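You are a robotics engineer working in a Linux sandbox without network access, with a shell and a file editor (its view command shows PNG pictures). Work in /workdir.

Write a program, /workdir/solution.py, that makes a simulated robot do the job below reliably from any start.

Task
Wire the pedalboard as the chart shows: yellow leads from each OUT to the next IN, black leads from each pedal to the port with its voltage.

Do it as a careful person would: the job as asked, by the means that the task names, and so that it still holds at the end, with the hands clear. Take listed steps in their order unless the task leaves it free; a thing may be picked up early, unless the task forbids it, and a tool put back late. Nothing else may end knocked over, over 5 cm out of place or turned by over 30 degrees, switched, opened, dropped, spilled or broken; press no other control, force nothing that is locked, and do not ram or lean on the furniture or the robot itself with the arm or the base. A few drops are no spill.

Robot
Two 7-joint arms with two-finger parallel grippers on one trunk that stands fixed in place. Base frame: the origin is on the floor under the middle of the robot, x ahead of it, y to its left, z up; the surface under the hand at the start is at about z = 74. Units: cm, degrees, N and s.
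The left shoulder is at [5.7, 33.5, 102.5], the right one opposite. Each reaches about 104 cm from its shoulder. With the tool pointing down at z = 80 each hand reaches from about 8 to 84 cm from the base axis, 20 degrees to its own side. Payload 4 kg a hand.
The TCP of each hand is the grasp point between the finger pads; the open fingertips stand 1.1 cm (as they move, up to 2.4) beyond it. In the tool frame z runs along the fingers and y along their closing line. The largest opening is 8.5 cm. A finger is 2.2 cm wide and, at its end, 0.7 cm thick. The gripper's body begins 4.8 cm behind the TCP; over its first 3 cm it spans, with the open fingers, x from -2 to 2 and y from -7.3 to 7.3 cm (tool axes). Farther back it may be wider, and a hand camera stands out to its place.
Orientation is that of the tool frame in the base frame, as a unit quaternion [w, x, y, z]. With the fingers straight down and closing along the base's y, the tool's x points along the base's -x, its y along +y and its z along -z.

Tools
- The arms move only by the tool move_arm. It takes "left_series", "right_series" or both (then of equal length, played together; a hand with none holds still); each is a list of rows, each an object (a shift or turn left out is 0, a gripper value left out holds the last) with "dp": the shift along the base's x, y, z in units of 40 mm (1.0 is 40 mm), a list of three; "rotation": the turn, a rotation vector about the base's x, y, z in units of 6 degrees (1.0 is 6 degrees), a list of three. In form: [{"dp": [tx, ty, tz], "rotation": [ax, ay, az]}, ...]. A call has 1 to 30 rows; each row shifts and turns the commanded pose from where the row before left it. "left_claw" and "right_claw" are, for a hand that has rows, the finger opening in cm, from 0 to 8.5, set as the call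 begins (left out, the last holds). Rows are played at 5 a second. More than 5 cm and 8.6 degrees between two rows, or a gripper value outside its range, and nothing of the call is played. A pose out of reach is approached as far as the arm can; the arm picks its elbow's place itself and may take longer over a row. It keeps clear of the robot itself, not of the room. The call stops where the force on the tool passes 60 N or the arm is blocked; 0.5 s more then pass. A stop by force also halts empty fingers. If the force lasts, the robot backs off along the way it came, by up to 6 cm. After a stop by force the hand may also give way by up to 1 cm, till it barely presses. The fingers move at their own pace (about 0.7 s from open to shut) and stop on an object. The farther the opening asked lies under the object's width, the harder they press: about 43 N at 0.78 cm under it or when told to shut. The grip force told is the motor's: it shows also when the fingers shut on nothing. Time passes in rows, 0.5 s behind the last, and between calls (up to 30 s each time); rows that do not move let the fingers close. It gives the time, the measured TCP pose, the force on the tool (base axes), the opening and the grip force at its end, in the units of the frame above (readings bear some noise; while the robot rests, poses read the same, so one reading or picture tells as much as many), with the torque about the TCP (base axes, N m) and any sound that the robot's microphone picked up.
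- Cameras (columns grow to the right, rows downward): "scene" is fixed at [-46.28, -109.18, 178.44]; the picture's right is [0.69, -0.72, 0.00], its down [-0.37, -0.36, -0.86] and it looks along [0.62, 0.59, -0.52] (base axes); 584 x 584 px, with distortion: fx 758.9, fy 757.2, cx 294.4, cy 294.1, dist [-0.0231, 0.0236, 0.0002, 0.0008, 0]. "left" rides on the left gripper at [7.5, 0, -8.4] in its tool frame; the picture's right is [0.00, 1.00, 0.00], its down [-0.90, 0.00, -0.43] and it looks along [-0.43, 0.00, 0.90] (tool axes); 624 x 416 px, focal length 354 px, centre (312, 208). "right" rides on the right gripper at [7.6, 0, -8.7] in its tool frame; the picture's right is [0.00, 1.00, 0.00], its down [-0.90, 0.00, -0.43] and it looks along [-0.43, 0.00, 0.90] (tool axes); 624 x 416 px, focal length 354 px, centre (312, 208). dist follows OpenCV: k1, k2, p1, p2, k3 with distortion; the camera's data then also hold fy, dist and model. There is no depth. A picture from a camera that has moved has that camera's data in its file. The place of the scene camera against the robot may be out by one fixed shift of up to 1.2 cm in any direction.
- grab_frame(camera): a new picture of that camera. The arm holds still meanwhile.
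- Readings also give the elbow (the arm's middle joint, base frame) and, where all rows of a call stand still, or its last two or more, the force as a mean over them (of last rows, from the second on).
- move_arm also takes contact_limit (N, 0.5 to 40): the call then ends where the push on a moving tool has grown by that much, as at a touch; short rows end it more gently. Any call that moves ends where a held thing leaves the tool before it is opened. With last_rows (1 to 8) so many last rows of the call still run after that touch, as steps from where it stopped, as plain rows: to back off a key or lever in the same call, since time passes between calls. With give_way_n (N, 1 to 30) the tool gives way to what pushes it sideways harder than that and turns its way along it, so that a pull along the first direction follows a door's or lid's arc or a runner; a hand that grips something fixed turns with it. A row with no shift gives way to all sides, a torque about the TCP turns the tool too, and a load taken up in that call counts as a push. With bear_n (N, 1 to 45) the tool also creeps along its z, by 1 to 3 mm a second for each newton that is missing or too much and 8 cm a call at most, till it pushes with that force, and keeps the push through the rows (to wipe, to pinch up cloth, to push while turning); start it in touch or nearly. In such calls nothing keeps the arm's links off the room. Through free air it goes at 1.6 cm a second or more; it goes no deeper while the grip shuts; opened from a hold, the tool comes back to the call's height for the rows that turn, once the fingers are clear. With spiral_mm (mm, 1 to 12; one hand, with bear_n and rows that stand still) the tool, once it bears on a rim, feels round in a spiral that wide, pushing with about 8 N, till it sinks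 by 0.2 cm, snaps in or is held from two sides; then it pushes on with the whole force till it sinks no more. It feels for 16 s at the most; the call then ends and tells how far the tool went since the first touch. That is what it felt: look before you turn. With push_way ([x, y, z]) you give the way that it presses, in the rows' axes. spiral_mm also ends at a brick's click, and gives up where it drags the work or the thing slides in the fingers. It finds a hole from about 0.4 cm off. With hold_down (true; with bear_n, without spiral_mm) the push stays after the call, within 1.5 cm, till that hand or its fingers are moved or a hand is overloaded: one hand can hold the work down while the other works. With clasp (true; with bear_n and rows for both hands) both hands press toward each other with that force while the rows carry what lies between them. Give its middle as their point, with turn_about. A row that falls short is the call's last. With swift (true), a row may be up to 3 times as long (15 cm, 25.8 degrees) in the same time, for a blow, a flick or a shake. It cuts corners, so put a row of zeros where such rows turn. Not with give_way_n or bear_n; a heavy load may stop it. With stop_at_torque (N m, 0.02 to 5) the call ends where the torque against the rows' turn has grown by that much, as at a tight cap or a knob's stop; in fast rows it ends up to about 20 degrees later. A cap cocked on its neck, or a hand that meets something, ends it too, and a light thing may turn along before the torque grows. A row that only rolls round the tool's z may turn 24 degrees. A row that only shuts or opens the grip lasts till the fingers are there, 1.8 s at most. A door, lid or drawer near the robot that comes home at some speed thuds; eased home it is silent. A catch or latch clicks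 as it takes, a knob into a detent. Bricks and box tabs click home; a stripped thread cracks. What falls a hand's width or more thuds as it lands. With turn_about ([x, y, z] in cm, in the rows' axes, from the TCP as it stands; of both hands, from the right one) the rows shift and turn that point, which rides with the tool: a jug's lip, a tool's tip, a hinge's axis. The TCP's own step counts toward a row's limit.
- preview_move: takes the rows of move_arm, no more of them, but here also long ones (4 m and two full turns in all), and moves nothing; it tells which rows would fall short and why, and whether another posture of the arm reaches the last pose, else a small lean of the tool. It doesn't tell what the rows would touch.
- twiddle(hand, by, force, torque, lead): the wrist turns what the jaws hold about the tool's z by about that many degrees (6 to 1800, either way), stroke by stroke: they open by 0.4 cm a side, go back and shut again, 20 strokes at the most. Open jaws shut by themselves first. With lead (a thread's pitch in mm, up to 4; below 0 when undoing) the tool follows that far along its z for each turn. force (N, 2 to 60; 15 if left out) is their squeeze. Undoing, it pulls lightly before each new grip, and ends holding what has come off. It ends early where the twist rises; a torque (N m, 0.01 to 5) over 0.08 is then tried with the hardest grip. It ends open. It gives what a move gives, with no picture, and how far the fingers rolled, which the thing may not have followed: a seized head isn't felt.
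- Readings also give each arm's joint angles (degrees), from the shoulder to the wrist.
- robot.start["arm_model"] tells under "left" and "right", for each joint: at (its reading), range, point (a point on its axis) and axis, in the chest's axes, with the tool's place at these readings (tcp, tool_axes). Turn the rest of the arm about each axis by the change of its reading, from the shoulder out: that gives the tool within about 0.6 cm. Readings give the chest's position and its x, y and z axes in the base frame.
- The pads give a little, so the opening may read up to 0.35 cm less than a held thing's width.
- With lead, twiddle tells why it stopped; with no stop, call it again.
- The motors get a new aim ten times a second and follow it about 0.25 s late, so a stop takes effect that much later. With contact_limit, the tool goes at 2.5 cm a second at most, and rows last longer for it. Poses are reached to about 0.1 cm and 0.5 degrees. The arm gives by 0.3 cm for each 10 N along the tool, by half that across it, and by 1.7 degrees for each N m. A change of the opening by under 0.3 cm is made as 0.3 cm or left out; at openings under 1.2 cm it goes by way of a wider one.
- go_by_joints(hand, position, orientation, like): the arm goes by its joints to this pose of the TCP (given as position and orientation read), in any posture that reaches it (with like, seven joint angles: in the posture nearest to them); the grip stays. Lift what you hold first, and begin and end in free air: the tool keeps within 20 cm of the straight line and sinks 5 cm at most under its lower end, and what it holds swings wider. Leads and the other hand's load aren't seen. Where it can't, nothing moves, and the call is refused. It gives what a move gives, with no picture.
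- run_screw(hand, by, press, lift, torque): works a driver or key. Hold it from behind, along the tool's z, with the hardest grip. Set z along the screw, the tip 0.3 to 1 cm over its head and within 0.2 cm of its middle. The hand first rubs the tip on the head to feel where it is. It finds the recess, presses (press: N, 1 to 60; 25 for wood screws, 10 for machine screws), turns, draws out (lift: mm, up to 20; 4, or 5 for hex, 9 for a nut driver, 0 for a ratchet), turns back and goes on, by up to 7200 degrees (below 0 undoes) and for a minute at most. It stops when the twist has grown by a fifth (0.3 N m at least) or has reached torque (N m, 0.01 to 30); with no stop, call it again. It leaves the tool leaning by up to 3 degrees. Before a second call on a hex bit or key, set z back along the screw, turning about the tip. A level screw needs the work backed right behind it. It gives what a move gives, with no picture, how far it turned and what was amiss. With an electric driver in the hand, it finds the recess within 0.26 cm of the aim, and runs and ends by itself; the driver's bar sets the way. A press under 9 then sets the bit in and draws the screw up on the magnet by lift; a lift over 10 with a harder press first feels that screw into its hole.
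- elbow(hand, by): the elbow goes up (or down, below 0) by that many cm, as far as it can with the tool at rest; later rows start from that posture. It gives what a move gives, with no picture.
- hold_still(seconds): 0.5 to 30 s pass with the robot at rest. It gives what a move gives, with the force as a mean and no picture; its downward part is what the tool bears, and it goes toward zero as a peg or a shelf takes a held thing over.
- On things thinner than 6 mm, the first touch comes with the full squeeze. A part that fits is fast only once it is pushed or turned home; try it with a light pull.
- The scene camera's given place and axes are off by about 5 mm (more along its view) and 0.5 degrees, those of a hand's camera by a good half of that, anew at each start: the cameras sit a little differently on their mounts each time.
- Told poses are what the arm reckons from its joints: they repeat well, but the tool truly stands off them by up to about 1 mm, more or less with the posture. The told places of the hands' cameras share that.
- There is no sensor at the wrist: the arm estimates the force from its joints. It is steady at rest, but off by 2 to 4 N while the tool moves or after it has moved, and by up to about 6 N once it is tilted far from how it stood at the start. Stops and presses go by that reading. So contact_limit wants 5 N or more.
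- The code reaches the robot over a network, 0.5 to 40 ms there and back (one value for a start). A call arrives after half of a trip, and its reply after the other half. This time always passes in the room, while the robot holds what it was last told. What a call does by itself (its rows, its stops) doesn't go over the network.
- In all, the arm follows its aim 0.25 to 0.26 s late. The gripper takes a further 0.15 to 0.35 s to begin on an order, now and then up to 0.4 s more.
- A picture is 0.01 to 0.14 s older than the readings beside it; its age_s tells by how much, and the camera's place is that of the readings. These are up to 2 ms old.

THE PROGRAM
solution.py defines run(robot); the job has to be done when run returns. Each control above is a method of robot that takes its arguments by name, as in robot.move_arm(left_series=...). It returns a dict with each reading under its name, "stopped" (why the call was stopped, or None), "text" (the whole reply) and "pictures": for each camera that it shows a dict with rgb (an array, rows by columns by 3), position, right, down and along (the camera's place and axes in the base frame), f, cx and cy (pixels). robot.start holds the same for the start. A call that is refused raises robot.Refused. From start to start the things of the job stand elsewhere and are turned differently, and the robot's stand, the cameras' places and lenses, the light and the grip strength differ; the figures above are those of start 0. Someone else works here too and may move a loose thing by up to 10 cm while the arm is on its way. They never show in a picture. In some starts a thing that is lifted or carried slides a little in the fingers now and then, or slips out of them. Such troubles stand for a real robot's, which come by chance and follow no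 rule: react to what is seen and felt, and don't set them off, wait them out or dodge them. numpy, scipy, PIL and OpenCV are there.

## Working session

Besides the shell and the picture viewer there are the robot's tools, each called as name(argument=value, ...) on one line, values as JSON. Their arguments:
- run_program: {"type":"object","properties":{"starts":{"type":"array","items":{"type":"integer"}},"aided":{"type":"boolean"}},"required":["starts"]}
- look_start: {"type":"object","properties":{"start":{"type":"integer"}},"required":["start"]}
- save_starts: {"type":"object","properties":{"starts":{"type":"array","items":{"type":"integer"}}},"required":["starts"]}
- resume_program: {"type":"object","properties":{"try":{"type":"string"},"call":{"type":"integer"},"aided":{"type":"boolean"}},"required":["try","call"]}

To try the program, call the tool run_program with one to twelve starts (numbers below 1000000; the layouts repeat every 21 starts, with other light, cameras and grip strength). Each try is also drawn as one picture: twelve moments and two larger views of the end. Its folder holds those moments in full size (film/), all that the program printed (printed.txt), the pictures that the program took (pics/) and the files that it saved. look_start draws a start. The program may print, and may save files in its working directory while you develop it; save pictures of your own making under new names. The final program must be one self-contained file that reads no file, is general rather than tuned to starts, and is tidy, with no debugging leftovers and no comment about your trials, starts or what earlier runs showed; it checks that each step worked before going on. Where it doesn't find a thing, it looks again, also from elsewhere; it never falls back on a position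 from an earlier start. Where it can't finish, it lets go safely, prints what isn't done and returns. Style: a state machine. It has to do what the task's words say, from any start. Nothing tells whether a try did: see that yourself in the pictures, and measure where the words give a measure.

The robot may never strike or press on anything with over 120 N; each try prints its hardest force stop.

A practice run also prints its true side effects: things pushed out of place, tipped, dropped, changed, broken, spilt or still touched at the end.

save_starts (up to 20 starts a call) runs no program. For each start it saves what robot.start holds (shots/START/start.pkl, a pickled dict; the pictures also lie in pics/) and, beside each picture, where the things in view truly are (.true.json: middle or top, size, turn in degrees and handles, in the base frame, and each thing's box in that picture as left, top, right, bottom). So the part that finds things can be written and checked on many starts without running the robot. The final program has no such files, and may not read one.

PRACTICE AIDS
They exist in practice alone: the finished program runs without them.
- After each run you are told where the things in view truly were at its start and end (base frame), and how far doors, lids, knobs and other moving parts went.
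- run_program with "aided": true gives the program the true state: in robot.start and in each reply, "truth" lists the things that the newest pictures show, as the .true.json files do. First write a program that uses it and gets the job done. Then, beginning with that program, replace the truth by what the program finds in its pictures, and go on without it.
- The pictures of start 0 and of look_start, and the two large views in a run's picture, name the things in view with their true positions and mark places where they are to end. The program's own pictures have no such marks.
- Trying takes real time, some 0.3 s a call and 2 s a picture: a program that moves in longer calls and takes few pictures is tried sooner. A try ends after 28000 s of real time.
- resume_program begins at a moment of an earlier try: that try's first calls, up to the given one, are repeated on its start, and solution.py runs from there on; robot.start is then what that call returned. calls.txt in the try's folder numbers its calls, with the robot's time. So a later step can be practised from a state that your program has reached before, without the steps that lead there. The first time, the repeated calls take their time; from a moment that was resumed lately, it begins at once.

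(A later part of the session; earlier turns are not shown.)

```bash
cd /workdir; wc -l src/*; cat src/f_plan.py
```

```text
   24 src/a_head.py
  169 src/b_geom.py
  217 src/c_arms.py
  263 src/d_board.py
  369 src/e_leads.py
  469 src/f_plan.py
  432 src/g_job.py
 1943 total


# ---------------------------------------------------------------- holding and carrying

FINGERTIP, FINGER_HALF_WIDTH = 2.38, 1.1    # beyond the TCP with the fingers nearly shut; across their closing line
TABLE_GAP = 0.08                    # left under the fingertips
BITE = 0.65                         # the most that the fingertips reach past a piece's axis
SAG = 0.1                           # a lifted piece hangs so much lower in the fingers
CARRY_H, LAY_H = 6.5, 1.5
STANDOFF = 1.0                      # between a socket and the tip that is about to enter it


def hand_gap(pose, opening, points):
    """How far points are from the hand and its camera."""
    local = (points - pose.place) @ pose.axes
    x, y, z = np.abs(local[:, 0]), np.abs(local[:, 1]), local[:, 2]
    half = opening / 2
    thickness = np.interp(z, [-7.8, -6.6, -2.0, -1.4], [3.75, 2.0, 2.0, FINGER_HALF_WIDTH])
    width = np.interp(z, [-10.0, -8.4, -6.6, -2.7, -1.4, FINGERTIP],
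                      [3.75, 5.0, 6.3 + 0.12 * opening, half + 3.1, half + 1.4, half + 0.8])
    outside = np.linalg.norm(np.maximum([x - thickness, y - width, z - FINGERTIP], 0.0), axis=0)
    return np.minimum(outside, np.linalg.norm(local - CAMERA_PLACE, axis=1) - 3.2)


@dataclass(frozen=True, eq=False)
class Hold:
    """How a hand takes a piece: tilt is the hand's when the piece is level; a half turn puts the camera ahead of it."""
    hand: str
    piece: Piece
    tilt: float
    turn: float = 0.0
    roll: float = 0.0
    slide: float = 0.0              # how far the piece has slid ahead in the fingers

    @property
    def opening(self):
        return max(2 * self.piece.radius + 0.9, 1.4)

    @cached_property
    def lean(self):
        pitch = -self.piece.pitch if self.turn else self.piece.pitch
        return Pose(np.zeros(3), self.piece.yaw + self.turn, self.tilt + pitch, self.roll)

    @cached_property
    def bite(self):
        """How far the fingertips' middle can get past the piece's axis."""
        _, tilt, roll = np.abs(np.sin(np.radians(self.lean.angles)))
        lowest = FINGER_HALF_WIDTH * tilt + (self.opening / 2 + 0.75) * roll
        return min(self.piece.middle[2] - lowest - TABLE_GAP, BITE)

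    @cached_property
    def pose(self):
        nip = self.piece.at(-0.15) + self.bite * replace(self.lean, tilt=0.0).axes[:, 2]
        return self.lean.shifted(nip - FINGERTIP * self.lean.axes[:, 2])

    def backed_off(self, distance):
        return self.pose.shifted(distance * (0.2 * UP - 0.8 * self.pose.axes[:, 2]))

    def riding(self, point, pose):
        """Where a point of the piece is with the hand at a pose."""
        offset = point + self.slide * self.piece.axis - SAG * UP - self.pose.place
        return pose.place + pose.axes @ (offset @ self.pose.axes)

    def held(self, pose):
        """The piece with the hand at a pose."""
        axis = self.riding(self.piece.at(1.0), pose) - self.riding(self.piece.middle, pose)
        return replace(self.piece, middle=self.riding(self.piece.middle, pose), yaw=bearing(axis),
                       pitch=math.degrees(math.asin(axis[2])))

    def placing(self, point, place, lean):
        """The hand's pose, turned like lean, that has a point of the piece at a place."""
        return lean.shifted(place - self.riding(point, lean))

    def carrying(self, middle, yaw):
        """The hand's pose that has the piece level at a place."""
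        return self.placing(self.piece.middle, middle, Pose(np.zeros(3), yaw + self.turn, self.tilt))


@dataclass(frozen=True, eq=False)
class Move:
    """A piece taken and carried through stations (place, yaw): into a socket, or to be laid down at the last."""
    hold: Hold
    stations: list
    socket: Socket = None

    def holding(self, **changes):
        return replace(self, hold=replace(self.hold, **changes))

    def looks(self, arms):
        """Two poses from which the hand sees the piece, the first from the side."""
        pose = self.hold.pose
        side = np.sign((arms.shoulder(self.hold.hand) - pose.place) @ pose.axes[:, 1]) * pose.axes[:, 1]
        return [self.hold.backed_off(13.0).shifted(7.0 * side), self.hold.backed_off(7.0)]

    def route(self):
        """The hand's poses from the lift on."""
        lift = self.hold.pose.shifted(max(CARRY_H - self.hold.piece.middle[2], 0.0) * UP)
        return [lift] * (not self.hold.piece.socket) + [self.hold.carrying(*station) for station in self.stations]

    def plugged(self, depth):
        """The hand's pose with the plug's tip so deep in the socket."""
        return self.hold.carrying(self.socket.mouth + (depth - self.hold.piece.kind.tip - BODY / 2) * INWARD, 0.0)

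    def laid_down(self):
        return self.hold.carrying(lifted(self.stations[-1][0], LAY_H), self.stations[-1][1])


def trail(lead, tail, *places):
    """Where a lead's far end comes to lie when its other end is drawn straight from place to place."""
    length = max(gap(*(plug.middle for plug in lead.plugs)), lead.kind.cable_length + 3.0)
    for start, goal in zip(places, places[1:]):
        for share in np.linspace(0.1, 1.0, 10):
            way = lifted(start + share * (goal - start) - tail, 0.0)
            tail = tail + np.maximum(gap(way, 0.0) - length, 0.0)[..., None] * unit(way)
    return tail


# ---------------------------------------------------------------- planning

@dataclass(frozen=True)
class Link:
    """Two sockets that one lead is to join."""
    kind: Kind
    left: Socket
    right: Socket

    def __str__(self):
        return f"{self.kind.name} lead between {self.left} and {self.right}"

    @property
    def sockets(self):
        return {self.left, self.right}

    @property
    def middle(self):
        return (self.left.v + self.right.v) / 2

    @property
    def span(self):
        return self.left.v - self.right.v

    @property
    def half_width(self):
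        """Of the part of the table that its loop will cover."""
        return max(self.span / 2 + 1.5, 5.5)

    def covers(self, lead):
        """Whether its loop would come to lie over a lead."""
        depth = BODY + RELIEF + min(2 * self.kind.cable_length / math.pi - self.span / 2, 13.0) + 1.5
        return bool(((lead.beads[:, 0] > -depth) & (np.abs(lead.beads[:, 1] - self.middle) < self.half_width)).any())


def list_links(sockets, chain):
    """The links in working order: the widest patch link, then from left to right, so that no loop traps a lead."""
    ends = [(PATCH, sockets[a, "OUT"], sockets[b, "IN"]) for a, b in zip(chain, chain[1:])]
    ends += [(POWER, sockets[pedal, "power"], sockets[SUPPLY, sockets[pedal, "power"].label]) for pedal in PEDALS]
    links = [Link(kind, *sorted(pair, key=lambda socket: -socket.v)) for kind, *pair in ends]
    first = max(links, key=lambda link: link.span * (link.kind is PATCH))
    return sorted(links, key=lambda link: (link is not first, -link.middle))


SEAT_TILTS = {12.0: 0.0, 20.0: 1.5, 6.0: 2.0, 28.0: 6.0}        # with their costs: a leaning hand has a shallow bite
RELAY_LEANS = ([(tilt, 0.0) for tilt in (0.0, 12.0, -12.0, 24.0, -24.0, -34.0, -44.0)]
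               + [(0.0, roll) for roll in (10.0, -10.0, 17.0, -17.0)])
MOST_ROLL = {PATCH: 17.0, POWER: 10.0}      # with more, the upper finger misses the plug
RELAY_COST = 10.0                   # of a move that seats nothing
UNPLUG_COST = 30.0
MIRED = 8.0                         # a plug whose place costs more than this is better dragged out
MOST_PUSH = 5.0                     # a lead that is pushed farther along itself bows out
NEAR_END = 9.0                      # a plug follows a piece of cable that is held so near to it
BEST_LANE = {PATCH: -9.0, POWER: -14.0}     # a stiff lead swings outward when its plug is turned to a socket


class Planner:
    """Proposes moves for the leads as they were last seen; costs are in rough units of trouble."""

    def __init__(self, arms, board, leads, made, setbacks):
        self.arms, self.board, self.leads, self.made, self.setbacks = arms, board, leads, made, setbacks

    def moves(self, links, tidy):
        """Moves that bring on the first of the open links, best first; with tidy, other leads make way first."""
        link, shares = links[0], self.share_out(links)
        begun = link in shares and shares[link].sockets
        for kind in (POWER, PATCH) if tidy else ():
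            options = []
            for later, lead in shares.items():
                if later is not link and lead.kind is kind and not lead.sockets:
                    shift, limit = self.way_out(lead, links[:links.index(later)])
                    if shift < -20.0 or (shift and link.covers(lead) and (begun or shift < 0)):
                        options += self.parkings(lead, np.sign(shift), limit)
            yield from self.ranked(options, 5)
        if link in shares:
            lead = shares[link]
            plug, socket, side = self.next_plug(lead, link)
            yield from self.ranked([*self.seatings(lead, plug, socket, side), *self.stagings(lead, plug, socket, side),
                                    *self.clearings(lead, plug), *self.drags(lead, plug)], 20)

    def ranked(self, options, count):
        """The cheapest few moves that keep clear of the boxes and within reach."""
        moves = (move for cost, move in sorted(options, key=lambda option: option[0]) if cost < np.inf)
        return itertools.islice(filter(self.is_clear, moves), count)

    def path(self, move):
        end = move.plugged(move.hold.piece.kind.tip) if move.socket else move.laid_down()
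        return [*move.looks(self.arms), move.hold.pose, *move.route(), end]

    def is_clear(self, move, path=None, margin=0.3):
        path = path or self.path(move)
        poses = (a.toward(b, share) for a, b in zip(path, path[1:]) for share in (0.0, 0.25, 0.5, 0.75, 1.0))
        return all(self.arms.within_reach(move.hold.hand, pose)
                   and hand_gap(pose, move.hold.opening, self.board.skin).min() > margin for pose in poses)

    def share_out(self, links):
        """Which lead is to make each link: the one that is in it, else so that the leads move least."""
        shares = {link: lead for link in links for lead in self.leads if lead.sockets & link.sockets}

        def effort(link, lead):
            shift, _ = self.way_out(lead, links[:links.index(link)])
            distance = link.middle - lead.course[:, 1].mean()
            cramped = self.cramping(lead.outer_plug(shift or distance).middle)
            return abs(shift) + RELAY_COST * bool(shift) + 0.005 * distance ** 2 + 4.0 * cramped

        for kind in KINDS:
            free = [lead for lead in self.leads if lead.kind is kind and not lead.sockets]
            wanting = [link for link in links if link.kind is kind and link not in shares][:len(free)]
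            shares.update(zip(wanting, min(itertools.permutations(free, len(wanting)),
                                           key=lambda order: sum(map(effort, wanting, order)))))
        return shares

    def way_out(self, lead, links):
        """How far left a lead must go to be out from under the loops of some links, and past which v."""
        if not any(link.covers(lead) for link in links):
            return 0.0, None
        left = max(link.middle + link.half_width for link in links)
        right = min(link.middle - link.half_width for link in links)
        length, along = gap(*(plug.tip for plug in lead.plugs)), lead.beads[:, 1]
        ways = [(left - along.min(), left)] * bool(left + length < self.board.left + 1.0)
        ways += [(right - along.max(), right)] * bool(right - length > self.board.right - 1.0)
        return min(ways, key=lambda way: abs(way[0]), default=(0.0, None))

    def next_plug(self, lead, link):
        """The plug to seat next, its socket and the side that this is on; a first plug pulls its lead along."""
        sockets = {1.0: link.left, -1.0: link.right}
        if lead.sockets:
            side = 1.0 if link.right in lead.sockets else -1.0
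            return next(plug for plug in lead.plugs if not plug.socket), sockets[side], side
        side = math.copysign(1.0, link.middle - lead.course[:, 1].mean())
        head, tail = lead.outer_plug(side).middle, lead.outer_plug(-side).middle
        if gap(tail, sockets[side].mouth) < lead.kind.cable_length + 6.0 and self.mire(lead, tail) > max(self.mire(lead, head), MIRED):
            side = -side
        return lead.outer_plug(side), sockets[side], side

    def others(self, lead, seated=(False, True)):
        """The beads of the other leads, or of just the loose or the seated ones."""
        return np.vstack([[99.0, 0.0, 0.0, 0.0],
                          *(own.beads for own in self.leads if own is not lead and bool(own.sockets) in seated)])

    def trouble(self, hold, lead, socket=None):
        """The cost of a hold: endless if it can't be taken, high if other cables are in the fingers' way."""
        if (not self.arms.within_reach(hold.hand, hold.pose) or self.board.margin(hold.piece.middle) < 0.8
                or hand_gap(hold.pose, hold.opening, self.board.skin).min() < 0.4):
            return np.inf
        beads = self.others(lead)
        if not isinstance(hold.piece, Plug) and gap(beads[:, :3], hold.piece.middle).min() < 0.6:
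            return np.inf
        room = np.min([hand_gap(pose, hold.opening, beads[:, :3])
                       for pose in (hold.pose, hold.backed_off(2.0), hold.backed_off(4.0))], axis=0) - beads[:, 3]
        if ((room < 0.0) & (beads[:, 2] > 3.0) & (beads[:, 3] > 0.5)).any():        # a seated plug does not give way
            return np.inf
        room = (room - np.interp(beads[:, 2], [2.9, 3.4], [0.0, 0.8])).min()       # the fingers' links can catch a high cable
        cost = np.interp(room, [-0.15, 0.1, 0.6], [40.0, 6.0, 0.0]) + np.interp(abs(hold.pose.yaw), [100, 170], [0, 6])
        for failed in self.setbacks:
            alike = (failed.hold.hand, failed.hold.tilt) == (hold.hand, hold.tilt)
            cost += (6.0 + 2.0 * alike) * (gap(failed.hold.piece.middle, hold.piece.middle) < 2.5)
            cost += 2.0 * (alike and socket is not None and failed.socket == socket)
        return cost

    def mire(self, lead, places):
        """The cost of a plug's lying at places: next to loops, where it can't be seen, or where moves have failed."""
        loops = self.others(lead, seated=[True])
        lack = np.interp(loops[:, 2], [0.5, 2.9, 4.1], [2.4, 3.2, 4.8]) - gap(places[..., None, :], loops[:, :3])
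        unseen = sum(20.0 * (gap(places, plug.middle) < 7.0) for plug in lead.plugs if not plug.match)
        failed = sum(5.0 * (gap(places, move.hold.piece.middle) < 3.0) for move in self.setbacks)
        return 10.0 * np.maximum(lack.max(-1), 0.0) + unseen + failed

    def cramping(self, places):
        """How much room a hand lacks between the boxes and plugs that lie at places."""
        to_boxes = np.minimum(self.board.clearance(lifted(places, 6.5)), self.board.clearance(lifted(places, 14.0)) - 1.5)
        return np.maximum(6.5 - to_boxes, 0.0)

    def crowding(self, lead, heads, tails):
        """The cost of laying a lead straight from each head to each tail."""
        beads, shares = self.others(lead), np.linspace(-0.05, 1.05, 23)
        points = heads[:, None] + shares[:, None] * (tails - heads)[:, None]
        room, nearest = cKDTree(beads[:, :2]).query(points[..., :2])
        weight = np.interp(shares, [0.05, 0.1, 0.9, 0.95], [4.0, 0.3, 0.3, 2.0])
        weight = np.where(beads[nearest, 3] > 0.5, 1.0 + 1.5 * weight, weight)
        cost = (weight * np.maximum(1.0 - room / 3.5, 0.0) ** 2).sum(1)
        for ends, weight in ((heads, 2.0), (tails, 1.0)):
            cost += weight * (self.cramping(ends) + 2.0 * np.maximum(4.0 - self.board.margin(ends), 0.0))
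        return cost

    def sweeping(self, lead, start, tail, heads, tails):
        """The cost of shoving other loose leads aside when a lead swings from one line to others."""
        beads, sides = self.others(lead, seated=[False]), []
        for a, b in ((start[None], tail[None]), (heads, tails)):
            share = (beads[:, 1] - a[:, 1:2]) / (b[:, 1:2] - a[:, 1:2] + 1e-6)
            sides.append(np.sign(beads[:, 0] - a[:, :1] - share * (b[:, :1] - a[:, :1])) * (np.abs(share - 0.5) < 0.5))
        return 0.15 * (sides[0] * sides[1] < 0).sum(1)

    def lanes(self):
        return np.arange(self.board.front + 3.0, -6.0, 1.5)

    def strain(self, hand, tilt, socket):
        """The cost of working at a socket with a hand at a tilt; the arm needs reach to spare for rocking a plug."""
        slack = self.arms.slack(hand, socket.mouth + 2.0 * (UP - INWARD), heading(0.0, tilt - 90.0))
        return SEAT_TILTS[tilt] + np.interp(slack, [1.5, 2.5, 4.5], [20.0, 3.0, 0.0])

    def in_socket(self, socket, pull_out):
        """Ways to push a plug home that is part way in, or else to pull it out and lay it down."""
        for plug in (plug for lead in self.leads for plug in lead.plugs if plug.socket == socket):
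            for hand, tilt in itertools.product(HANDS, SEAT_TILTS):
                hold, cost = Hold(hand, plug, tilt), self.strain(hand, tilt, socket)
                if self.arms.within_reach(hand, hold.pose):
                    further, move = self.withdrawal(hold, socket) if pull_out else (0.0, Move(hold, [], socket))
                    yield cost + 0.2 * further, move

    def withdrawal(self, hold, socket):
        """The cost and the move of taking a held plug back from a socket, to a good place for another try."""
        lead, plug = min(((lead, plug) for lead in self.leads for plug in lead.plugs if lead.kind is hold.piece.kind),
                         key=lambda pair: gap(pair[1].middle, hold.piece.middle))
        stations = self.approach(lead.kind, socket)[::-1]
        start, far = stations[-1][0], lead.far_plug(plug)
        if not far.socket:
            far = replace(far, middle=trail(lead, far.middle, plug.middle, start))
        options = [(200.0, Move(hold, stations + [(start - 6.0 * INWARD, 0.0)]))]
        for side in [math.copysign(1.0, socket.v - far.middle[1])] if far.socket else (1.0, -1.0):
            spots, run, yaws, _, costs = self.spots(lead, start, far, side)
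            costs = costs + np.minimum(self.staging_cost(lead, socket, side, spots, yaws), RELAY_COST)
            costs[self.arms.slack(hold.hand, lifted(spots, 3.0), heading(yaws, hold.tilt - 90.0)) < 2.5] = np.inf
            options += [(costs[best], Move(hold, stations + [(spots[best] - run[best], yaws[best]), (spots[best], yaws[best])]))
                        for best in np.argsort(costs)[:20]]
        return next(((cost, move) for cost, move in sorted(options, key=lambda option: option[0])
                     if self.is_clear(move, [*move.route()[-3:], move.laid_down()])), options[0])

    @staticmethod
    def approach(kind, socket):
        """The last stations before a socket."""
        ready = socket.mouth - (BODY / 2 + kind.tip + STANDOFF) * INWARD
        return [(lifted(ready, CARRY_H), 0.0), (ready, 0.0)]

    def seatings(self, lead, plug, socket, side):
        """Ways to carry a plug straight into its socket."""
        if not plug.match:
            return
        start, yaw = lifted(plug.middle, CARRY_H), wrap(plug.yaw, 90.0 * side)
        way, approach, routes = side * (socket.v - start[1]), self.approach(lead.kind, socket), []
        if lead.sockets or way < 8.0:
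            routes.append((0.0, [(np.array([-9.5, (start[1] + socket.v) / 2, CARRY_H]), yaw / 2)] + approach))
        else:
            for lane in self.lanes():
                stations = [(np.array([lane, v, CARRY_H]), 90.0 * side)
                            for v in (start[1] + side * min(way - 7.0, 10.0), socket.v - side * 7.0)] + approach
                tail = trail(lead, lead.far_plug(plug).middle, start, *(place for place, _ in stations[:3]))
                head = np.array([-12.0, socket.v, 0.0])
                hemmed = max(4.0 - gap(self.others(lead)[:, :3], tail).min(), 0.0)
                routes.append((0.3 * self.crowding(lead, head[None], tail[None])[0] + 2.0 * hemmed
                               + 0.2 * abs(lane - BEST_LANE[lead.kind]), stations))
        least = min(cost for cost, _ in routes)
        for hand, tilt in itertools.product(HANDS, SEAT_TILTS):
            hold = Hold(hand, replace(plug, yaw=yaw), tilt)
            trouble = self.trouble(hold, lead, socket) + self.strain(hand, tilt, socket)
            for cost, stations in routes:
                yield trouble + min(cost - least, 5.0), Move(hold, stations, socket)

    def staging_cost(self, lead, socket, side, spots, yaws):
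        """How ill plugs that lie at spots are placed for one hand to take them and seat them."""
        reached = np.zeros(len(spots), bool)
        for hand, tilt in itertools.product(HANDS, list(SEAT_TILTS)[:2]):
            if self.strain(hand, tilt, socket) < 4.0:
                reached |= self.arms.slack(hand, lifted(spots, 2.5), heading(yaws, tilt - 90.0)) > 4.0
        past = side * (spots[:, 1] - socket.v)
        return ~reached * (10.0 + 0.5 * np.abs(past)) + 0.5 * np.maximum(past, 0.0) * (not lead.sockets)

    def stagings(self, lead, plug, socket, side):
        """Ways to lay a plug where one hand can take it and seat it."""
        return self.relays(lead, plug, side, lambda spots, yaws, _: self.staging_cost(lead, socket, side, spots, yaws))

    def parkings(self, lead, side, limit):
        """Ways to pull a lead by its outer end to one side, till all of it is past a v."""
        def shortfall(spots, _, tails):
            under = side * (limit - tails[:, 1]) + BODY / 2 + lead.kind.tip + 1.5
            return 3.0 * np.maximum(under, 0.0) + 0.2 * (np.abs(tails[:, 0] - BEST_LANE[lead.kind])
                                                         + np.abs(spots[:, 0] - BEST_LANE[lead.kind]))

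        return self.relays(lead, lead.outer_plug(side), side, shortfall)

    def clearings(self, lead, plug):
        """Ways to shift the loose leads that lie against another's plug."""
        def shortfall(spots, _, tails):
            lines = spots[:, None] + np.linspace(-0.1, 1.1, 25)[:, None] * (tails - spots)[:, None]
            to_ends = np.minimum(*(gap(spots, end.middle) for end in loose.plugs))
            return 4.0 * np.maximum(4.5 - gap(lines, plug.middle).min(1), 0.0) + 0.3 * to_ends

        for loose in self.leads:
            if loose is not lead and not loose.sockets and gap(loose.beads[:, :3], plug.middle).min() < 3.0:
                for side in (1.0, -1.0):
                    yield from self.relays(loose, loose.outer_plug(side), side, shortfall)

    def drags(self, lead, plug):
        """Ways to drag a mired plug out by its lead's other plug, which may have to leave its socket for that."""
        far = lead.far_plug(plug)
        if self.mire(lead, plug.middle) < MIRED:
            return []
        if far.socket:
            return [(UNPLUG_COST + cost, move) for cost, move in self.in_socket(far.socket, pull_out=True)]
        return [option for side in (1.0, -1.0) for option in self.relays(lead, far, side, lambda *_: 0.0)]

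    def spots(self, lead, start, far, side):
        """Places to lay a plug that is at start: each with the last straight run to it, its yaw, tail and cost."""
        along = np.arange(self.board.right + 3.0, self.board.left - 2.0, 1.5)
        spots = np.stack(np.meshgrid(self.lanes(), along, CARRY_H), -1).reshape(-1, 3)
        shifts = spots - start
        run = np.maximum(np.abs(shifts[:, 1:2]) - 12.0, 0.0) * np.sign(shifts[:, 1:2]) * LEFTWARD
        if far.socket:
            tails = np.tile([-10.0, far.socket.v + 3.0 * side, 0.0], (len(spots), 1))
            slack = lead.kind.cable_length - gap(spots, tails)
            costs = np.where((slack > 4.5) & (slack < 14.0), 0.5 * slack - 2.0, np.inf)
        else:
            turning = trail(lead, far.middle, start, spots - run)
            tails, push = trail(lead, turning, spots - run, spots), gap(start, far.middle) - gap(spots, far.middle)
            costs = (np.where(push < MOST_PUSH, 0.6 * np.maximum(push, 0.0), np.inf) + self.mire(lead, tails)
                     + self.sweeping(lead, start, far.middle, spots - run, turning))
        yaws = wrap(bearing(spots - tails), 90.0 * side)
        costs = costs + self.crowding(lead, spots, tails) + 1.5 * self.mire(lead, spots) + 0.05 * gap(spots, start)
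        return spots, run, yaws, tails, np.where(np.abs(yaws - 90.0 * side) < 60.0, costs, np.inf)

    def relays(self, lead, plug, side, shortfall):
        """Ways to lay a plug down elsewhere, held by itself or its cable; shortfall rates the places."""
        start = lifted(plug.middle, CARRY_H)
        spots, run, yaws, tails, costs = self.spots(lead, start, lead.far_plug(plug), side)
        costs = costs + RELAY_COST + shortfall(spots, yaws, tails)
        for piece, behind in lead.pieces(plug):
            flipped = behind > 0 and isinstance(piece, Plug)
            piece = replace(piece, yaw=wrap(piece.yaw, 90.0 * side * (-1 if flipped else 1)))
            if behind < NEAR_END:
                facing, places, follows = yaws, spots - behind * heading(yaws), True
            elif lead.kind is POWER or lead.sockets:        # only a stiff, loose lead shifts as a whole
                continue
            else:
                facing, places = np.full(len(spots), piece.yaw), piece.middle + lifted(spots - start, CARRY_H - piece.middle[2])
                follows = (gap(spots, start) < 9.0) & (np.abs((spots - start) @ piece.axis) < MOST_PUSH)
            safe = np.minimum(self.board.margin(places), self.board.margin(spots)) > (4.5 if behind else 0.0)
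            rated = np.where(follows & safe & (gap(places, piece.middle) > 3.0), costs + self.staleness(lead, places), np.inf)
            most_roll = MOST_ROLL[lead.kind] * isinstance(piece, Plug)
            for hand, half_turn, (tilt, roll) in itertools.product(HANDS, (0.0, 180.0), RELAY_LEANS):
                hold = Hold(hand, piece, tilt, -math.copysign(half_turn, piece.yaw), roll)
                trouble = self.trouble(hold, lead) if abs(roll) <= most_roll and rated.min() < np.inf else np.inf
                if trouble < np.inf:
                    reached = self.arms.slack(hand, lifted(places, 3.0), heading(facing + hold.turn, tilt - 90.0)) > 2.5
                    best = np.where(reached, rated, np.inf).argmin()
                    stations = [(places[best] - run[best], facing[best]), (places[best], facing[best])]
                    awkward = (0.06 * abs(tilt) + 0.025 * roll ** 2) * (1 + bool(behind)) + bool(half_turn) + 0.5 * behind
                    yield (rated[best] if reached[best] else np.inf) + trouble + awkward, Move(hold, stations)

    def staleness(self, lead, places):
        """The cost of laying something down again where the last few moves did, which gets nowhere."""
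        return sum(6.0 * (gap(places, move.stations[-1][0]) < 4.5) for move in self.made[-8:]
                   if not move.socket and move.hold.piece.kind is lead.kind)
```

```bash
cd /workdir; cat src/g_job.py
```

```text
# ---------------------------------------------------------------- the job

class State(Enum):
    POSTURE = auto()
    FIND_BOARD = auto()
    READ_SOCKETS = auto()
    READ_CHART = auto()
    SURVEY = auto()
    PLAN = auto()
    LOOK = auto()
    GRASP = auto()
    CARRY = auto()
    AIM = auto()
    ENTER = auto()
    FEEL = auto()
    SEAT = auto()
    WITHDRAW = auto()
    LAY_DOWN = auto()
    LET_GO = auto()
    UNHOOK = auto()
    INSPECT = auto()
    FINISH = auto()
    DONE = auto()


SOCKET_VIEWS = ((18, 0, 25, 32, 0), (21, -35, 25, 25, 0), (13, 0, 35, 24, 0), (14, 35, 25, 25, 0), (19, 0, 5, 28, 0),
                (16, 0, 0, 28, -18))        # how far to the hand's side, then as viewpoint takes them
MOVE_BUDGET = 70
TIDY_BUDGET = 9                     # moves for one link after which other leads are left where they lie
SNAG_BUDGET = 8
SNAG_FORCE = 14.0                   # a move with or near a cable ends at this pull
HOME_STRETCH = 1.4                  # over this last part of its way a socket holds a plug straight
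HOME_WITHIN = 0.4
HOME_FORCE = 22.0
ENTERED, STAYS_IN = 0.5, 1.1        # depths at which a tip is surely past the rim, and carries its plug


class Job:
    """The state machine: each state is a method that does one step, checks it and names the next state."""

    def __init__(self, robot):
        self.arms = Arms(robot)
        self.sockets = self.board = self.move = self.planner = None
        self.links = []
        self.plugged = {}           # for each socket with a plug in it, how far that is short of home
        self.doubtful = set()       # sockets to look at closely
        self.all_checked = False
        self.made = []              # all moves that were begun
        self.setbacks = []          # those that failed
        self.pulled = []            # sockets whose plug was taken out again
        self.tried = []             # for each round of planning, the link that it served
        self.snags = []             # the hand of each snag
        self.last_down = {}         # for each hand, its last pose among the cables

    def run(self):
        state = State.POSTURE
        while state is not State.DONE:
            state = self.step(state)

    def step(self, state):
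        try:
            return getattr(self, state.name.lower())()
        except Snagged as snag:
            self.snags.append(snag.hand)
            return State.UNHOOK

    @property
    def open_links(self):
        return [link for link in self.links if any(self.plugged.get(socket) != 0.0 for socket in link.sockets)]

    def kind_in(self, socket):
        return next(link.kind for link in self.links if socket in link.sockets)

    def plug_in(self, socket):
        return Plug.seated(self.kind_in(socket), socket, self.plugged[socket])

    def pictures_from(self, choices):
        """A picture by each hand from the first of its poses that it reaches."""
        paths = {}
        for hand, poses in choices.items():
            for pose in poses:
                if self.arms.within_reach(hand, pose):
                    paths[hand] = [pose]
                    break
        if paths and not self.arms.move(paths):
            for hand, path in paths.items():
                self.arms.move({hand: path})
        return [self.arms.picture(hand) for hand in paths]

    def set_back(self, state=State.LET_GO):
        self.setbacks.append(self.made[-1])
        return state

    # ------------------------------------------------------------ getting to know the board

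    def posture(self):
        for hand in HANDS:
            self.arms.take_work_posture(hand)
        return State.FIND_BOARD

    def find_board(self):
        pictures = []
        for yaw in (0.0, 35.0, -30.0, 70.0):
            pictures += self.pictures_from({hand: [Pose(np.array([42.0, SIDE[hand] * 24.0, 38.0]), SIDE[hand] * yaw, 22.0)]
                                            for hand in HANDS})
            frame = rough_board(pictures)
            if frame:
                self.arms.frames = {hand: Frame(frame.origin + ROUGH_TABLE_Z * UP, frame.yaw) for hand in HANDS}
                return State.READ_SOCKETS
        return State.FINISH

    def read_sockets(self):
        """Look at the boxes' fronts from several sides, which also calibrates the cameras."""
        pictures = []
        for shift in (0.0, -6.0, 6.0):
            for v, yaw, tilt, distance, below in SOCKET_VIEWS:
                pictures += self.pictures_from({hand: [
                    viewpoint(np.array([0.0, SIDE[hand] * v + 2.0 + shift, SOCKET_H]), yaw, tilt + more / 2, distance + more, below)
                    for more in (0, 4, 8, 12)] for hand in HANDS})
            calibrate(self.arms, pictures)
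            self.sockets = name_sockets(calibrate(self.arms, pictures))
            if self.sockets:
                self.board = Board(self.sockets)
                return State.READ_CHART
        return State.FINISH

    def read_chart(self):
        for aside, distance in ((12.0, 48.0), (4.0, 55.0), (20.0, 44.0)):
            for picture in self.pictures_from({hand: [
                    viewpoint(np.array([25.0, self.board.middle + SIDE[hand] * aside, 12.0]), -SIDE[hand] * 10.0, 34.0,
                              distance + more, below=9.0) for more in (0, 10)] for hand in HANDS}):
                chain = chart_row(picture)
                if chain and chain[-1] == AMP:
                    self.links = list_links(self.sockets, chain)
                    return State.SURVEY
        return State.FINISH

    # ------------------------------------------------------------ seeing and deciding

    def survey(self):
        """Trace all leads from above, and from other places too while one is unclear."""
        pictures, views = [], []
        for shift in (0.0, 9.0, -12.0):
            new = self.pictures_from({hand: [Pose(np.array([u, self.board.middle + v + shift, 41.0]), 0.0, tilt)
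                                             for u, tilt in ((-25.0, 8.0), (-30.0, 12.0), (-36.0, 17.0), (-43.0, 22.0))]
                                      for hand, v in (("left", 19.0), ("right", -27.0))})
            pictures += new
            if not self.board.edges_known and not self.board.find_edges(pictures):
                continue
            views += [TopView(picture, self.board, (self.board.front / 2 + 4.0, picture.eye[1]),
                              (5.0 - self.board.front / 2, 47.0)) for picture in new]
            seated = [self.plug_in(socket) for socket in self.plugged]
            leads = [lead for kind in KINDS for lead in find_leads(
                views, kind, [plug for plug in seated if plug.kind is kind], [link.sockets for link in self.links])]
            self.planner = Planner(self.arms, self.board, leads, self.made, self.setbacks)
            if self.is_as_expected(leads):
                break
        return State.PLAN if views else State.FINISH

    def is_as_expected(self, leads):
        """Whether all leads were seen whole, and seated just where they were put."""
        expected = [link.sockets & set(self.plugged) for link in self.links]
        return (len(leads) == len(self.links) and all(plug.match for lead in leads for plug in lead.plugs)
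                and all(sockets in [lead.sockets for lead in leads] for sockets in expected))

    def crossed_links(self):
        """Links whose sockets were seen to hold plugs of two different leads."""
        whole = [lead for lead in self.planner.leads if all(plug.match for plug in lead.plugs)]
        return [link for link in self.links if sum(bool(lead.sockets & link.sockets) for lead in whole) == 2]

    def proposals(self):
        """Moves, the most urgent first: put right what is in the sockets, then bring on the open links."""
        for socket, short in self.plugged.items():
            if short:
                stuck = sum(move.hold.piece.socket == socket for move in self.setbacks) > 1 + 2 * self.pulled.count(socket)
                yield from self.planner.ranked(self.planner.in_socket(socket, pull_out=stuck), 6)
        for link in self.crossed_links():
            socket = [socket for socket in self.plugged if socket in link.sockets][-1]
            if self.pulled.count(socket) < 2:
                yield from self.planner.ranked(self.planner.in_socket(socket, pull_out=True), 6)
        links = self.open_links
        for first, link in enumerate(links):
            yield from self.planner.moves(links[first:], tidy=self.tried.count(link) <= TIDY_BUDGET)

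    def plan(self):
        """Take the first proposal that the arms can follow; when there is none, check every socket once more."""
        self.tried.append(next(iter(self.open_links), None))
        if len(self.tried) > MOVE_BUDGET:
            return State.FINISH
        for move in self.proposals():
            hand, idle = move.hold.hand, other(move.hold.hand)
            if self.arms.prepare({hand: self.planner.path(move), idle: [self.arms.rest(idle)]}):
                self.move, self.all_checked = move, False
                self.made.append(move)
                return State.LOOK
        if self.all_checked:
            return State.FINISH
        self.doubtful, self.all_checked = {socket for link in self.links for socket in link.sockets}, True
        return State.INSPECT

    # ------------------------------------------------------------ one move

    def look(self):
        """Measure a loose piece from two places; it may have been moved meanwhile."""
        hand, piece = self.move.hold.hand, self.move.hold.piece
        alongs = np.arange(-2.4, 2.5, 0.3) if isinstance(piece, Plug) else [0.0]
        views, sightings = [], []
        for index in range(2):
            paths = {hand: [self.move.holding(piece=piece).looks(self.arms)[index]], other(hand): [self.arms.rest(other(hand))]}
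            if not self.arms.move(paths, **{hand + "_claw": self.move.hold.opening}):
                return self.set_back()
            if not piece.socket:
                views.append(TopView(self.arms.picture(hand), self.board, piece.middle, (9.0, 9.0), cell=0.06))
                piece = views[-1].search(piece, alongs, np.arange(-3.0, 3.1, 0.2), range(-24, 25, 8))
                sightings.append(piece)
                if piece.match < 0.65:
                    return self.set_back()
        if views:
            piece = fit_piece(triangulate(views, sightings), views)
            if piece.middle[2] < piece.radius + 0.45 and piece.pitch > -8.0:
                piece = fit_piece(piece, views[1:], lying=True)
        for share in (0.0, 0.5, 1.0):
            move = self.move.holding(piece=piece, tilt=self.move.hold.tilt - share * piece.pitch * (-1 if self.move.hold.turn else 1))
            if piece.match > 0.7 and self.planner.is_clear(move, margin=0.05):
                self.move = move
                return State.GRASP
        return self.set_back()

    def grasp(self):
        """Lower the open fingers round the piece, feeling for the table, and shut them."""
        hold, arms = self.move.hold, self.arms
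        arms.sounds.clear()
        if hold.piece.socket:
            self.doubtful.add(hold.piece.socket)
        if not self.follow([hold.backed_off(3.5), hold.pose.shifted(1.6 * UP)]):
            return self.set_back()
        on_table = hold.bite < BITE
        aim = hold.pose.shifted(-0.45 * on_table * UP)
        stopped = not arms.play({hold.hand: arms.rows(hold.hand, [aim], pace=0.2)}, contact_limit=6.0)
        height = arms.pose(hold.hand).place[2]
        if height > hold.pose.place[2] + 0.25:
            return self.set_back()
        if on_table:
            arms.nudge(hold.hand, (TABLE_GAP + (0.0 if stopped else height - aim.place[2])) * UP)
        arms.grip(hold.hand, 0.0)
        return State.CARRY if self.is_held() else self.set_back()

    def is_held(self):
        width = 2 * self.move.hold.piece.radius
        return max(width - 0.3, 0.04) < self.arms.opening(self.move.hold.hand) < width + 0.2

    def follow(self, path):
        """Take the working hand along a path; False if something held it back."""
        return self.arms.move({self.move.hold.hand: path}, pace=2.5, contact_limit=SNAG_FORCE)

    def carry(self):
        hold = self.move.hold
        if hold.piece.socket and self.move.socket:
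            return State.SEAT
        if hold.piece.socket:
            self.pulled.append(hold.piece.socket)
            if not self.back_out(hold.piece.socket):
                return self.set_back()
        arrived = self.follow(self.move.route())
        if not self.is_held():
            return self.set_back()
        if arrived:
            return State.AIM if self.move.socket else State.LAY_DOWN
        here = hold.held(self.arms.pose(hold.hand))
        place = here.middle + min(gap(hold.piece.middle, here.middle), 4.0) * unit(lifted(hold.piece.middle - here.middle, 0.0))
        self.move = Move(hold, [(place + min(-9.0 - place[0], 0.0) * INWARD, wrap(here.yaw, hold.piece.yaw))])
        self.follow(self.move.route()[-1:])
        return self.set_back(State.LAY_DOWN)

    def aim(self):
        """See where the plug sits in the fingers now, and bring its tip before the socket's mouth."""
        hold, arms = self.move.hold, self.arms
        self.move = self.move.holding(slide=slide_of(hold.held(arms.pose(hold.hand)), arms.picture(hold.hand)))
        self.doubtful.add(self.move.socket)
        arrived = arms.move({hold.hand: [self.move.plugged(-0.6)]}, pace=0.6)
        return State.ENTER if arrived and self.is_held() else State.WITHDRAW

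    def tip(self):
        """Where the held plug's tip is; its u is its depth in the socket."""
        return self.move.hold.riding(self.move.hold.piece.tip, self.arms.pose(self.move.hold.hand))

    def push(self, depth, force):
        """Push the plug to a depth against a force at most, and ease off again."""
        arms, hand = self.arms, self.move.hold.hand
        way, start = depth + ARM_GIVE * force - self.tip()[0], arms.pose(hand).place[0]
        if way > 0.0 and arms.nudge(hand, way * INWARD, math.ceil(way / 0.25), contact_limit=force):
            arms.nudge(hand, (arms.pose(hand).place[0] - start - way) * INWARD)

    def rock(self, sway, force):
        """Rock the plug about its tip while pushing, which frees one that is wedged."""
        hold, tip, pose = self.move.hold, self.tip(), self.arms.pose(self.move.hold.hand)
        leans = [replace(pose, yaw=pose.yaw + 1.5 * aside, tilt=pose.tilt + sway * up)
                 for aside, up in ((0, -1), (1, -0.5), (1, 0.5), (0, 1), (-1, 0.5), (-1, -0.5), (0, -1), (0, 0))]
        self.arms.press(hold.hand, force, [hold.placing(hold.piece.tip, tip, lean) for lean in leans])

    def back_out(self, socket):
        """Draw the held plug straight back from a socket; False if it stays in."""
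        for _ in range(3):
            way = self.tip()[0] + STANDOFF
            if way < 0.4:
                self.plugged.pop(socket, None)
                return True
            self.arms.nudge(self.move.hold.hand, -way * INWARD, math.ceil(way / 0.4), contact_limit=30.0)
        return False

    def enter(self):
        """Push the tip into the socket's mouth; a power plug's is so short that only the snap tells it is in."""
        if self.move.hold.piece.kind is POWER:
            self.push(POWER.tip, HOME_FORCE)
            return self.seated() if self.arms.heard("snap") else State.FEEL
        self.push(ENTERED + 0.4, 10.0)
        return State.SEAT if self.tip()[0] > ENTERED else State.FEEL

    def feel(self):
        """Feel round for the mouth with a tip that has met the rim."""
        self.arms.press(self.move.hold.hand, 9.0, spiral_mm=4.5)
        return State.SEAT if self.is_held() and ("sank" in self.arms.stop or self.tip()[0] > ENTERED) else State.WITHDRAW

    def seat(self):
        """Push until the plug snaps home; a long tip gently where it could wedge, and rocking it where it sticks."""
        socket, kind = self.move.socket, self.move.hold.piece.kind
        straight = kind.tip - HOME_STRETCH
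        for sway in (0.0, 2.5, 4.5, 6.5) if kind is PATCH else (0.0,):
            if sway:
                self.rock(*((sway, 11.0) if self.tip()[0] < straight else (2.5, 18.0)))
            if self.tip()[0] < straight:
                self.push(straight, 14.0)
            if self.tip()[0] > straight - 0.1:
                self.push(kind.tip, HOME_FORCE)
            if self.arms.heard("snap"):
                return self.seated()
            if not self.is_held():
                break
        if kind is POWER or self.tip()[0] < STAYS_IN:
            return State.WITHDRAW
        self.plugged[socket] = float(np.clip(kind.tip - self.tip()[0], HOME_WITHIN, kind.tip))
        return self.set_back()

    def seated(self):
        self.plugged[self.move.socket] = 0.0
        return State.LET_GO

    def withdraw(self):
        """Take a plug that did not go in back to a free place on the table."""
        self.arms.ease_off(self.move.hold.hand)
        if not (self.back_out(self.move.socket) and self.is_held()):
            return self.set_back()
        _, self.move = self.planner.withdrawal(self.move.hold, self.move.socket)
        self.follow(self.move.route()[1:])
        return self.set_back(State.LAY_DOWN)

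    def lay_down(self):
        hold = self.move.hold
        pose = self.arms.pose(hold.hand)
        self.follow([pose.shifted((LAY_H - hold.held(pose).middle[2]) * UP)])
        return State.LET_GO

    def let_go(self):
        hold, arms = self.move.hold, self.arms
        arms.ease_off(hold.hand)
        if arms.opening(hold.hand) < hold.opening - 0.3:
            arms.grip(hold.hand, hold.opening - 0.1)
        pose = self.last_down[hold.hand] = arms.pose(hold.hand)
        self.follow([pose.shifted(3.0 * UP - 0.4 * INWARD), pose.shifted(7.0 * UP - 1.5 * INWARD)])
        if arms.stop:
            raise Snagged(hold.hand)
        if arms.heard("pop"):
            self.doubtful.update(self.plugged)
        return State.INSPECT if self.doubtful else State.SURVEY

    def unhook(self):
        """Free a hand that has caught a cable: give the cable slack, open wide and leave it to one side."""
        hand = self.snags[-1]
        if hand not in self.last_down or len(self.snags) > SNAG_BUDGET:
            return State.FINISH
        (u, v, _), yaw = self.last_down[hand].place, self.last_down[hand].yaw
        low = Pose(np.array([min(u, -10.0), v, 8.0]), yaw)
        way = heading(wrap(2.0 * yaw) / 2.0) * (-5.0 if len(self.snags) % 2 else 3.0)
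        self.doubtful.update(self.plugged)
        self.arms.move({hand: [low]}, pace=2.0, contact_limit=25.0)
        self.arms.grip(hand, 7.0)
        self.arms.move({hand: [low.shifted(way), low.shifted(way).at_height(28.0)]}, contact_limit=SNAG_FORCE)
        if self.arms.stop:
            raise Snagged(hand)
        return self.set_back(State.INSPECT if self.doubtful else State.SURVEY)

    def inspect(self):
        """Look closely at a doubtful socket: is it empty, or how far is its plug in?"""
        socket = max(self.doubtful, key=lambda socket: socket.v)
        self.doubtful.remove(socket)
        hand = min(HANDS, key=lambda hand: self.planner.strain(hand, 20.0, socket)
                   + 0.02 * np.linalg.norm(self.arms.pose(hand).place - socket.mouth))
        for aside in (0.0, 6.0, -6.0):
            poses = [viewpoint(socket.mouth - 1.5 * INWARD, 0.0, tilt, 24.0, below=10.0).shifted(aside * LEFTWARD)
                     for tilt in (12.0, 20.0, 28.0, 36.0)]
            pose = next((pose for pose in poses if self.arms.within_reach(hand, pose)), poses[-1])
            self.arms.move({hand: [pose], other(hand): [self.arms.rest(other(hand))]})
            picture = self.arms.picture(hand)
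            if any(abs(sighting.v - socket.v) < 0.4 for sighting in sight_sockets(picture)):
                self.plugged.pop(socket, None)
                break
            match, short = plug_in(TopView(picture, self.board, socket.mouth - 4.0 * INWARD, (7.0, 9.0), cell=0.06),
                                   self.kind_in(socket), socket)
            if match > 0.85:
                self.plugged[socket] = short if short > HOME_WITHIN else 0.0
                break
        else:
            if self.plugged.get(socket):
                del self.plugged[socket]
        return State.INSPECT if self.doubtful else State.SURVEY

    def finish(self):
        if len(self.snags) <= SNAG_BUDGET:
            self.arms.move({hand: [self.arms.rest(hand)] for hand in HANDS})
        if not self.links:
            print("Not done: the board, its sockets or the chart could not be read; nothing was wired.")
        for link in self.open_links:
            print(f"Not done: {link}.")
        for link in self.crossed_links() if self.planner else []:
            print(f"Not done: {link}; these sockets hold different leads.")
        return State.DONE


def run(robot):
    Job(robot).run()
```

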